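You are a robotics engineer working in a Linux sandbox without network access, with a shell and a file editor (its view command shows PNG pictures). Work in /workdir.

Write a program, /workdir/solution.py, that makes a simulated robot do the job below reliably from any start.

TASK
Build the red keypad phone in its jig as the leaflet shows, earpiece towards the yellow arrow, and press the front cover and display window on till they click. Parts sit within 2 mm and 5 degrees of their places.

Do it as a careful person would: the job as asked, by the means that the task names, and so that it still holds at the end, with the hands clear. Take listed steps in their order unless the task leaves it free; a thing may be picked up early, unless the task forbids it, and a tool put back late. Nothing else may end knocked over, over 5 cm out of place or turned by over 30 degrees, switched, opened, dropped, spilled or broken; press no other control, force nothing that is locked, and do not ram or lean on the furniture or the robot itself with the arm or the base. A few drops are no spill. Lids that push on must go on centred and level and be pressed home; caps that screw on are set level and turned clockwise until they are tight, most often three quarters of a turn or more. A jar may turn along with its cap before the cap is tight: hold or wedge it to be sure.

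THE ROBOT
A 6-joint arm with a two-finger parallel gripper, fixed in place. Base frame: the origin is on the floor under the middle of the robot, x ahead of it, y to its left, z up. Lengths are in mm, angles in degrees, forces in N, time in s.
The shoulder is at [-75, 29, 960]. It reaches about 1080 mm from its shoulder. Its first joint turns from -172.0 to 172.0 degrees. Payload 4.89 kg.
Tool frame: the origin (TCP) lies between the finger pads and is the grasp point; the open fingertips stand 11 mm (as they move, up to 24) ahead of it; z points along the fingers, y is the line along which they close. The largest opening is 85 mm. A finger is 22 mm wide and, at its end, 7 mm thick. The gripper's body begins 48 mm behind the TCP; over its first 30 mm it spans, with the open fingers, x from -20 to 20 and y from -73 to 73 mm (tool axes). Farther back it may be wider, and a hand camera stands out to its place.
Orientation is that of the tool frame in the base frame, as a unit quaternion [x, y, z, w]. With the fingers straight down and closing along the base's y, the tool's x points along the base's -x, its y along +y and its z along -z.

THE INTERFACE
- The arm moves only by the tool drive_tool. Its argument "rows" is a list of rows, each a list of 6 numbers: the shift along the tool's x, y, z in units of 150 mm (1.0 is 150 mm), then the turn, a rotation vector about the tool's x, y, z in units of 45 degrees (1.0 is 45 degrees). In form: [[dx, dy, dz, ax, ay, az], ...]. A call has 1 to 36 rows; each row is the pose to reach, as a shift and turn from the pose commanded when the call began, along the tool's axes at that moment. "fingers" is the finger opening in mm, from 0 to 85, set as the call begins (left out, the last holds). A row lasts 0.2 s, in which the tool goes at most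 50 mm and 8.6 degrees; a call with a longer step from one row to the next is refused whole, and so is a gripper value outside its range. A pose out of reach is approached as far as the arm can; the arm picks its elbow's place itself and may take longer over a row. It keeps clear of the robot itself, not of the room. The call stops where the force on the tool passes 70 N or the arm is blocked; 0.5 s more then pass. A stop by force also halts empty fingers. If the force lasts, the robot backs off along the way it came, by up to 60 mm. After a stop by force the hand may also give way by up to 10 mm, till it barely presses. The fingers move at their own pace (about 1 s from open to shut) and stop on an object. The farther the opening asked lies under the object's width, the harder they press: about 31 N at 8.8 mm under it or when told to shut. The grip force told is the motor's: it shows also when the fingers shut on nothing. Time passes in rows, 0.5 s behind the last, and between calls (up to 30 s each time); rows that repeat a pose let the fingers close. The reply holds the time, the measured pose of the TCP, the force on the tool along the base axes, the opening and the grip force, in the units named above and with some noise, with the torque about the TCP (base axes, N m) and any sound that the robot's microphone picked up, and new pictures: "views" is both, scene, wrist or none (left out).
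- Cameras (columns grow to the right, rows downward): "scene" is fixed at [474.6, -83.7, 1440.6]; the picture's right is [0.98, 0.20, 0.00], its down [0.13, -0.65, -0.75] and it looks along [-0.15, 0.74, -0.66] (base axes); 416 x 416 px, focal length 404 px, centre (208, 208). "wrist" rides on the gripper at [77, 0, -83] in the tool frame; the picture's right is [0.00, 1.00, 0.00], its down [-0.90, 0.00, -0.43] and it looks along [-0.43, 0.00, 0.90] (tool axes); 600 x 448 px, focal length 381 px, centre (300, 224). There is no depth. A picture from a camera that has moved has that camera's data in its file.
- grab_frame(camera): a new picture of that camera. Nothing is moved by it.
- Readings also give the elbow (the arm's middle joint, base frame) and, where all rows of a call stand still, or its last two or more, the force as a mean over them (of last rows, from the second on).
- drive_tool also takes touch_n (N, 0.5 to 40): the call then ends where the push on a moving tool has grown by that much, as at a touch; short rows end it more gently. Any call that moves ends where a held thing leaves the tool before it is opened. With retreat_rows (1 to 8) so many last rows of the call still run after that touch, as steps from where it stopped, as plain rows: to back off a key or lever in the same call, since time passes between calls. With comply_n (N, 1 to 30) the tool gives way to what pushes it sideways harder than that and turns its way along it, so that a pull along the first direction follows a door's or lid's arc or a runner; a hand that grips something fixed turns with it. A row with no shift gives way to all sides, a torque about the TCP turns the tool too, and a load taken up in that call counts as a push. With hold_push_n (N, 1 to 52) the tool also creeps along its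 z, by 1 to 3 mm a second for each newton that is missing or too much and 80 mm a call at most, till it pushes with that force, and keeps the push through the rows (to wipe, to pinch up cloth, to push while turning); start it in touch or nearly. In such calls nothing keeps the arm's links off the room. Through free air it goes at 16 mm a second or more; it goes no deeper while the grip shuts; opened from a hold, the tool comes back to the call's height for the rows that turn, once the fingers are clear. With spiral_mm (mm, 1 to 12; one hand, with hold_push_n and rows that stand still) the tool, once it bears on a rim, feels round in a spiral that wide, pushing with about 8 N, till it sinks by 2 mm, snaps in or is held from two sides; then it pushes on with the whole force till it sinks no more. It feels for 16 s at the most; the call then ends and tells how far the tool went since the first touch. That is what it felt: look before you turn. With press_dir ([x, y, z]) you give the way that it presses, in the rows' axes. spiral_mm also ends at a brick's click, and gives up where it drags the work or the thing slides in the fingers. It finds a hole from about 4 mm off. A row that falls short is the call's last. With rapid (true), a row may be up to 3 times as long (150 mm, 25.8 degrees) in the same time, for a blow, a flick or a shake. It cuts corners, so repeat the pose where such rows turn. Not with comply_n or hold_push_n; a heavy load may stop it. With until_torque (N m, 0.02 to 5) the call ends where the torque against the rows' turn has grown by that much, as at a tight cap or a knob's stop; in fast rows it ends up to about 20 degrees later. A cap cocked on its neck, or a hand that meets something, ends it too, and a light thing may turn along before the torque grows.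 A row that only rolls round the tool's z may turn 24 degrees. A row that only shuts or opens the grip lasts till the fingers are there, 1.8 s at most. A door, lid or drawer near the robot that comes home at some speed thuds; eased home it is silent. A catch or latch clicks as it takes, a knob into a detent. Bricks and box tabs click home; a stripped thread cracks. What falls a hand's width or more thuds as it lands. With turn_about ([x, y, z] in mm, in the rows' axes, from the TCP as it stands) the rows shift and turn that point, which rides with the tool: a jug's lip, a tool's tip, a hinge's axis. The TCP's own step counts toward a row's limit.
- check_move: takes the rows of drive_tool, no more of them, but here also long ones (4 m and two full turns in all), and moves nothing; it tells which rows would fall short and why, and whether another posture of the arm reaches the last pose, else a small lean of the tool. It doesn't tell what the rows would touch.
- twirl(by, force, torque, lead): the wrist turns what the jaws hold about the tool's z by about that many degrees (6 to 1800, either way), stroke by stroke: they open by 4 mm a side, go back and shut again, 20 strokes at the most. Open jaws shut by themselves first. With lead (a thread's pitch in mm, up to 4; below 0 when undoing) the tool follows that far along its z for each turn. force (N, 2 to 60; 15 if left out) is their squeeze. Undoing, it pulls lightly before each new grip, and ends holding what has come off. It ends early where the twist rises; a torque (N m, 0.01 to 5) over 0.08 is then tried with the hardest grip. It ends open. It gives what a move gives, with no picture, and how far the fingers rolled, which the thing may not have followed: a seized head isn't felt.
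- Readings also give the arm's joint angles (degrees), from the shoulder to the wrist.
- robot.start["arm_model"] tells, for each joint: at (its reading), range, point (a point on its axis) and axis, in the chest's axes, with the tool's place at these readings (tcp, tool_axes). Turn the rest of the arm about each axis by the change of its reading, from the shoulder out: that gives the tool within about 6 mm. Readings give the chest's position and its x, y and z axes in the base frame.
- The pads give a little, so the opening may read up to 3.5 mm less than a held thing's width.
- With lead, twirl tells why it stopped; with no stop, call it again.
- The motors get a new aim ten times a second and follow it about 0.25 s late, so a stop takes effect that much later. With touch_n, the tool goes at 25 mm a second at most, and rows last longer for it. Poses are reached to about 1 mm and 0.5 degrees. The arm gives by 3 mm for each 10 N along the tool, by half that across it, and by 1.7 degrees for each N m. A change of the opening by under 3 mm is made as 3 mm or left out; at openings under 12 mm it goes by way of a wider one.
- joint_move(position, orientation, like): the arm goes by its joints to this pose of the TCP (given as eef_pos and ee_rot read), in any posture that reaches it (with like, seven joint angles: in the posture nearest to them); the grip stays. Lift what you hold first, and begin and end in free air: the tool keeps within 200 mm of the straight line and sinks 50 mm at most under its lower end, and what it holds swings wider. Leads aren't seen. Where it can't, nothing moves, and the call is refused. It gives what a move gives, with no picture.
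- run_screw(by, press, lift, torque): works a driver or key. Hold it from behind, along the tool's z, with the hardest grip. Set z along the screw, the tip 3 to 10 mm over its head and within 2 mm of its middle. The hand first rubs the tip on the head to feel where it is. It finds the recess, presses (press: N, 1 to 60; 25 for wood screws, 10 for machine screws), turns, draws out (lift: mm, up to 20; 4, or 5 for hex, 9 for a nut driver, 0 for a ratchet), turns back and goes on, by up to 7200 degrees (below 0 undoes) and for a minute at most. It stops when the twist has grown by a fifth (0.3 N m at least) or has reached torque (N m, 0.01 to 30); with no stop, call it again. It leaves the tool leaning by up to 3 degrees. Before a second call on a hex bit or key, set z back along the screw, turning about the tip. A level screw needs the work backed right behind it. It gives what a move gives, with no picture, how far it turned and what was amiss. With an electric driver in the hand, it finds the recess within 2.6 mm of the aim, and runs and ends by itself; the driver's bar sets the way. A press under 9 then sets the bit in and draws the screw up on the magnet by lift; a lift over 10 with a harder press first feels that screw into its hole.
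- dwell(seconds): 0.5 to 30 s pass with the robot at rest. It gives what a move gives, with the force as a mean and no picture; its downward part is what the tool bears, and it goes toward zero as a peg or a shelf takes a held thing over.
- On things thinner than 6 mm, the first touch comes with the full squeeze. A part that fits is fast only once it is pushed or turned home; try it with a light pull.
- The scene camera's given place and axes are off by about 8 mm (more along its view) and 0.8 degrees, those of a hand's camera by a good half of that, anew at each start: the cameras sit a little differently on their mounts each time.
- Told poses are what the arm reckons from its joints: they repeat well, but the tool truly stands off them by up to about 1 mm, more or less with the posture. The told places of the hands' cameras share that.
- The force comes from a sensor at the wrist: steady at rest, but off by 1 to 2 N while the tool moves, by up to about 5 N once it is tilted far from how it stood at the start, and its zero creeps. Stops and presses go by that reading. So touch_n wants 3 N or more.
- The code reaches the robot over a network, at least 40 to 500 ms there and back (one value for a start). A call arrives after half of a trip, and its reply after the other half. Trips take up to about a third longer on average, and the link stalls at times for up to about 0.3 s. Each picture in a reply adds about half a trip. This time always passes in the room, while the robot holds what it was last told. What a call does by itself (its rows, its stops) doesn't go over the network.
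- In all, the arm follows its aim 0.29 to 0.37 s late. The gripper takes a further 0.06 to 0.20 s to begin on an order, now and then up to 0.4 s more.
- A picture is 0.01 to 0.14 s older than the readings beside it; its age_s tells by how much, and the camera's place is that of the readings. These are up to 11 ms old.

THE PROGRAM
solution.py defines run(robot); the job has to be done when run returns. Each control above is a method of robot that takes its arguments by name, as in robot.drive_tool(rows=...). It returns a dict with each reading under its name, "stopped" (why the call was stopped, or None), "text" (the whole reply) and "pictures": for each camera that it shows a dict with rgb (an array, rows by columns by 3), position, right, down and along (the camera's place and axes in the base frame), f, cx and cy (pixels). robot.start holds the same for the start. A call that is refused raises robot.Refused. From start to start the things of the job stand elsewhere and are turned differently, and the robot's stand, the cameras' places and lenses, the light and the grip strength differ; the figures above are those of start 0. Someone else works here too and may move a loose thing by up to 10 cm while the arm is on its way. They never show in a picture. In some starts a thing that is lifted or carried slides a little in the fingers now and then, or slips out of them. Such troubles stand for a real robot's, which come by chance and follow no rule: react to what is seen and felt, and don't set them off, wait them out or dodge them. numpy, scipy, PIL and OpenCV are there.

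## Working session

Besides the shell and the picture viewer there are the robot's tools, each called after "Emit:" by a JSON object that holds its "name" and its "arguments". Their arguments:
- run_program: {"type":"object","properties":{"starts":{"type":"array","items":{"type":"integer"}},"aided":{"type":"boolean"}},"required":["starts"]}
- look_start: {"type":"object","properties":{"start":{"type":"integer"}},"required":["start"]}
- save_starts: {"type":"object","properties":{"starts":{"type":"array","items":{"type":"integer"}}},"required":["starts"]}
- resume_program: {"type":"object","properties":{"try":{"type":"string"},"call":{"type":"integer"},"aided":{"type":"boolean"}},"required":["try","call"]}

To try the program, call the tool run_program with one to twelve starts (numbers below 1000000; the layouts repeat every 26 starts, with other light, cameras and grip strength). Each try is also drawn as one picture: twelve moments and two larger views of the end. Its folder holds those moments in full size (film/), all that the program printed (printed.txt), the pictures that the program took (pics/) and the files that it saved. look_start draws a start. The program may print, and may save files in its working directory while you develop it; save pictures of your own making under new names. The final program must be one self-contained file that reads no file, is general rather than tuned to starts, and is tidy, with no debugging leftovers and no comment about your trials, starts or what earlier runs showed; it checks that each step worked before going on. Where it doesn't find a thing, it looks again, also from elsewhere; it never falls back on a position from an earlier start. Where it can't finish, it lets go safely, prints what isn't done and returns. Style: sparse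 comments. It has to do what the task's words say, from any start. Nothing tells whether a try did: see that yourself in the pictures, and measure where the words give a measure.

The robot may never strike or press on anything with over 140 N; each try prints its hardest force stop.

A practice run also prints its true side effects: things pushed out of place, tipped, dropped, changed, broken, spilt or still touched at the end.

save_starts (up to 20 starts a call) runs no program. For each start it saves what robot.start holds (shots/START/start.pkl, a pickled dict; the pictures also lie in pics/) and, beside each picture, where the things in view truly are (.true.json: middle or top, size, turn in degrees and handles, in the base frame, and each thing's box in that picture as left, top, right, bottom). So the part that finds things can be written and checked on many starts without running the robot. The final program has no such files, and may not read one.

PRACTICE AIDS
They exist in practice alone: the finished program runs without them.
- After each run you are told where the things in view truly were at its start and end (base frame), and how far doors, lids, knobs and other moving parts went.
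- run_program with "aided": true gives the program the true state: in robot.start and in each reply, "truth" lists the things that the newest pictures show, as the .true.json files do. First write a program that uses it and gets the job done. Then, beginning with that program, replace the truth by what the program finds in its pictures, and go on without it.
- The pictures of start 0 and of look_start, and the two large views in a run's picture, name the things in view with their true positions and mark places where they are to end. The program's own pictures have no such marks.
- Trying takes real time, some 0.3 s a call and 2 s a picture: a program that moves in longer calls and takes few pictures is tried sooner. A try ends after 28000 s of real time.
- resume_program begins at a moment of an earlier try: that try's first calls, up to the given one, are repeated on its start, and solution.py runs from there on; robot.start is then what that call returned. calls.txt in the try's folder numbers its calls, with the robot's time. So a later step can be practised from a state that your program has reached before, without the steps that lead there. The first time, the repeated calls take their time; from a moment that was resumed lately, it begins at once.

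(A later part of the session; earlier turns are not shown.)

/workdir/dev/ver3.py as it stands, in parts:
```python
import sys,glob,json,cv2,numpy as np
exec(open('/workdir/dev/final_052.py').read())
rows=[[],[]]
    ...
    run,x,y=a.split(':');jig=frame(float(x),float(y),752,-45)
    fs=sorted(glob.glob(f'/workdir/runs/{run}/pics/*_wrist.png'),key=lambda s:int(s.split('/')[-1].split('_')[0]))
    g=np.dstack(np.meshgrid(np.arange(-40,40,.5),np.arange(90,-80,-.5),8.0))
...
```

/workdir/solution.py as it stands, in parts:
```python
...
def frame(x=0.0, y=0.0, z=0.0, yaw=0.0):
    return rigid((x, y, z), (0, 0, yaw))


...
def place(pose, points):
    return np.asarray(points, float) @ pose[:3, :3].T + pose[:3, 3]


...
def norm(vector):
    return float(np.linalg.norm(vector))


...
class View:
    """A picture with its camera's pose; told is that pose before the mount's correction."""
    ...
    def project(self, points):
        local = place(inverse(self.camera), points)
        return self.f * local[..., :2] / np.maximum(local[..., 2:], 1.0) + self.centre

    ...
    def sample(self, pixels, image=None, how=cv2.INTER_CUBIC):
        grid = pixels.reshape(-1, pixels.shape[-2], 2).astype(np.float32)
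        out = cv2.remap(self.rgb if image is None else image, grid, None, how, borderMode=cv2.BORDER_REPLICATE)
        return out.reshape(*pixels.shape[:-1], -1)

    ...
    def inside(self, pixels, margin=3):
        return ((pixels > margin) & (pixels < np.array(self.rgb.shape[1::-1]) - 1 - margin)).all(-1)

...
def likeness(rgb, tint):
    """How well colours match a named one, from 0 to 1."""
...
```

View /tmp/a.png

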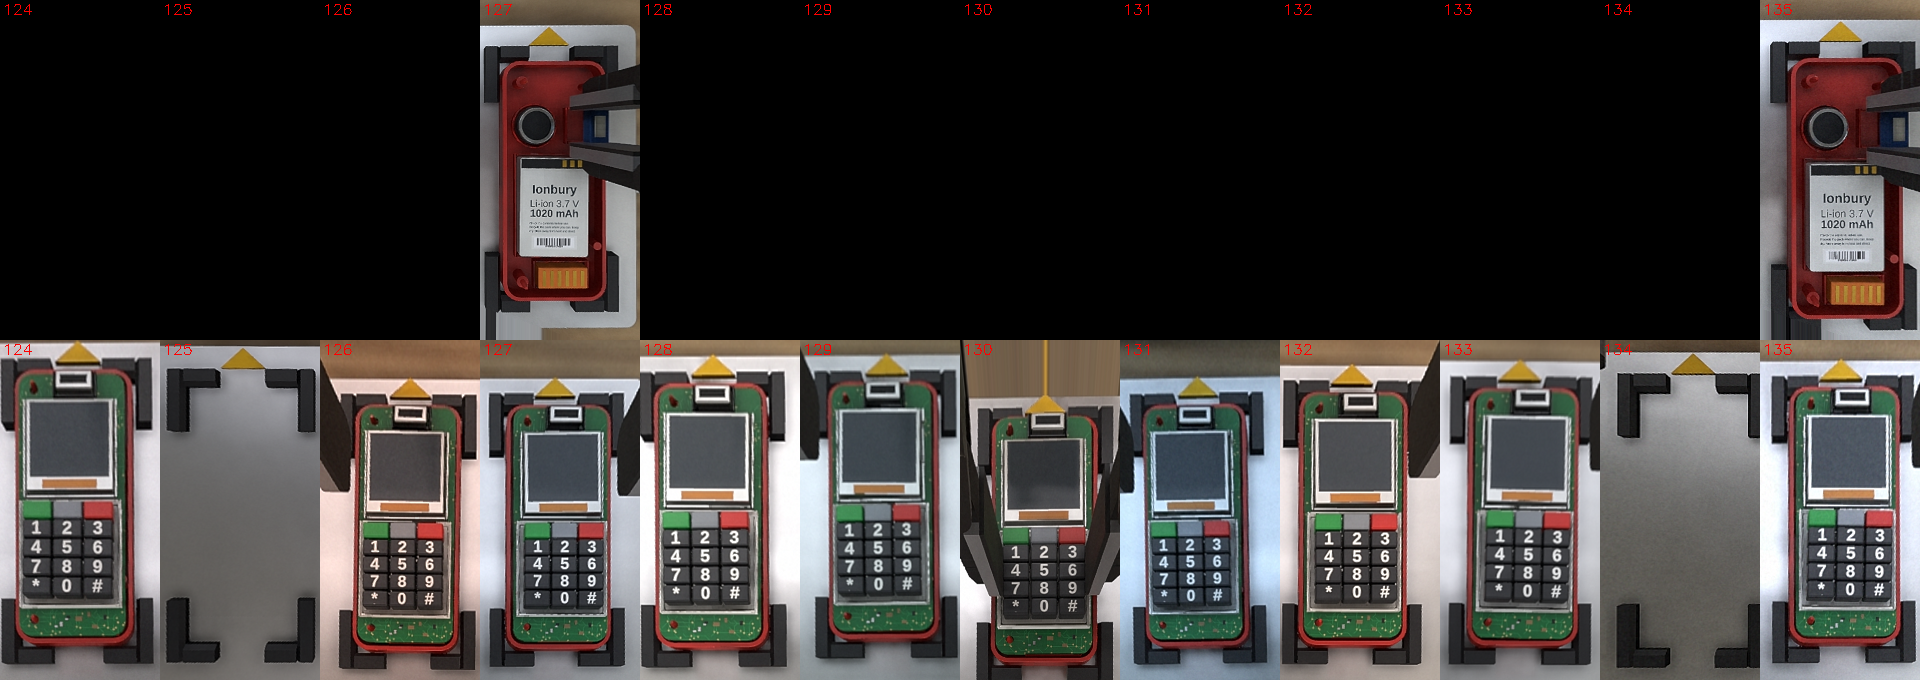

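```bash
cd /workdir && A="063_start124:361:701 063_start125:396:806 063_start126:326:736 063_start127:361:700 063_start128:431:701 063_start129:502:700 063_start130:467:665 063_start131:537:736 063_start132:396:807 063_start133:431:701 063_start134:502:629 063_start135:538:665"; python dev/ver.py $A && cp /tmp/a.png /tmp/a1.png && python dev/ver2.py $A && python -c "
import cv2,numpy as np
a=cv2.imread('/tmp/a1.png')[:680];b=cv2.imread('/tmp/a.png');h=b.shape[0]//4
cv2.imwrite('/tmp/a2.png',np.vstack([a[:340],np.hstack([b[:h],b[h:2*h]]),a[340:]]))"
```

```text
(no output)
```

View /tmp/a2.png

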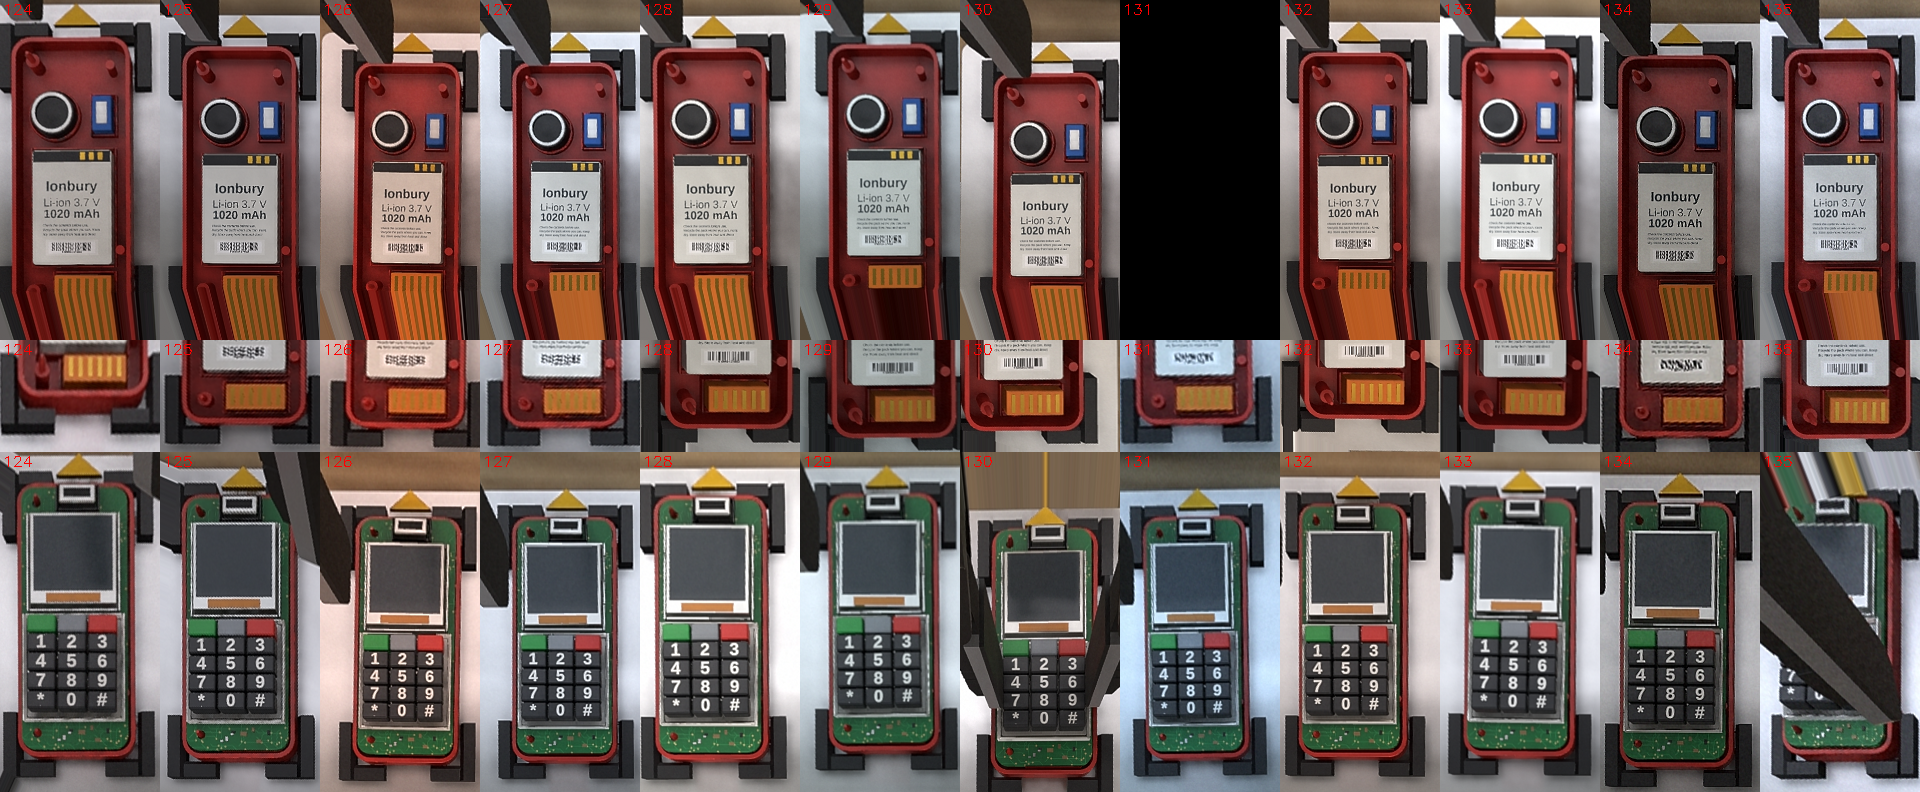

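```bash
cd /workdir && cat > /tmp/e.py <<'E'
import sys,glob,json,cv2,numpy as np
exec(open('/workdir/dev/final_052.py').read())
run,x,y='063_start131',537,736;jig=frame(float(x),float(y),752,-45)
fs=sorted(glob.glob(f'/workdir/runs/{run}/pics/*_wrist.png'),key=lambda s:int(s.split('/')[-1].split('_')[0]))
T=[]
for f in fs:
    j=json.load(open(f[:-4]+'.json'));j['rgb']=cv2.imread(f)[...,::-1];v=View(j)
    g=np.dstack(np.meshgrid(np.arange(-36,36,.45),np.arange(66,-30,-.45),7.0))
    px=v.project(place(jig,g))
    if not v.inside(px[25:-25,25:-25]).all() or norm(v.camera[:3,3]-jig[:3,3])>260: continue
    im=v.sample(px)
    if (likeness(im,'red')>.4).mean()<.15 or not 200<int(f.split('/')[-1][:3])<345: continue
    b=np.ascontiguousarray(im.clip(0,255).astype(np.uint8)[...,::-1]);cv2.putText(b,f.split('/')[-1][:3],(2,14),0,.5,(0,0,255),1);T.append(b)
T+=[T[0]*0]*(-len(T)%8)
cv2.imwrite('/tmp/a.png',np.vstack([np.hstack(T[i:i+8]) for i in range(0,len(T),8)]))
E
python /tmp/e.py; cmp solution.py dev/final_062.py && echo final; cat runs/06[23]_start*/printed.txt | sort | uniq -c
```

```text
final
     24 The phone is built.
      2 battery: it slipped out of the fingers
      1 display window: the fingers missed it
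      2 display: it slipped out of the fingers
      1 earpiece: it slipped out of the fingers
      1 key mat: it slipped out of the fingers
      1 key mat: something is in the way of the fingers
      3 shaker motor: it slipped out of the fingers
```

View /tmp/a.png

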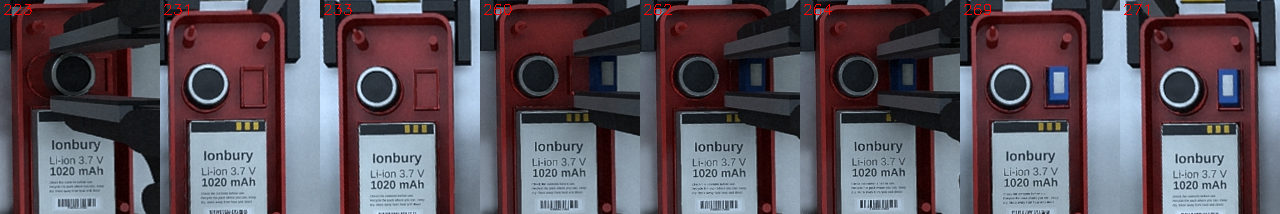

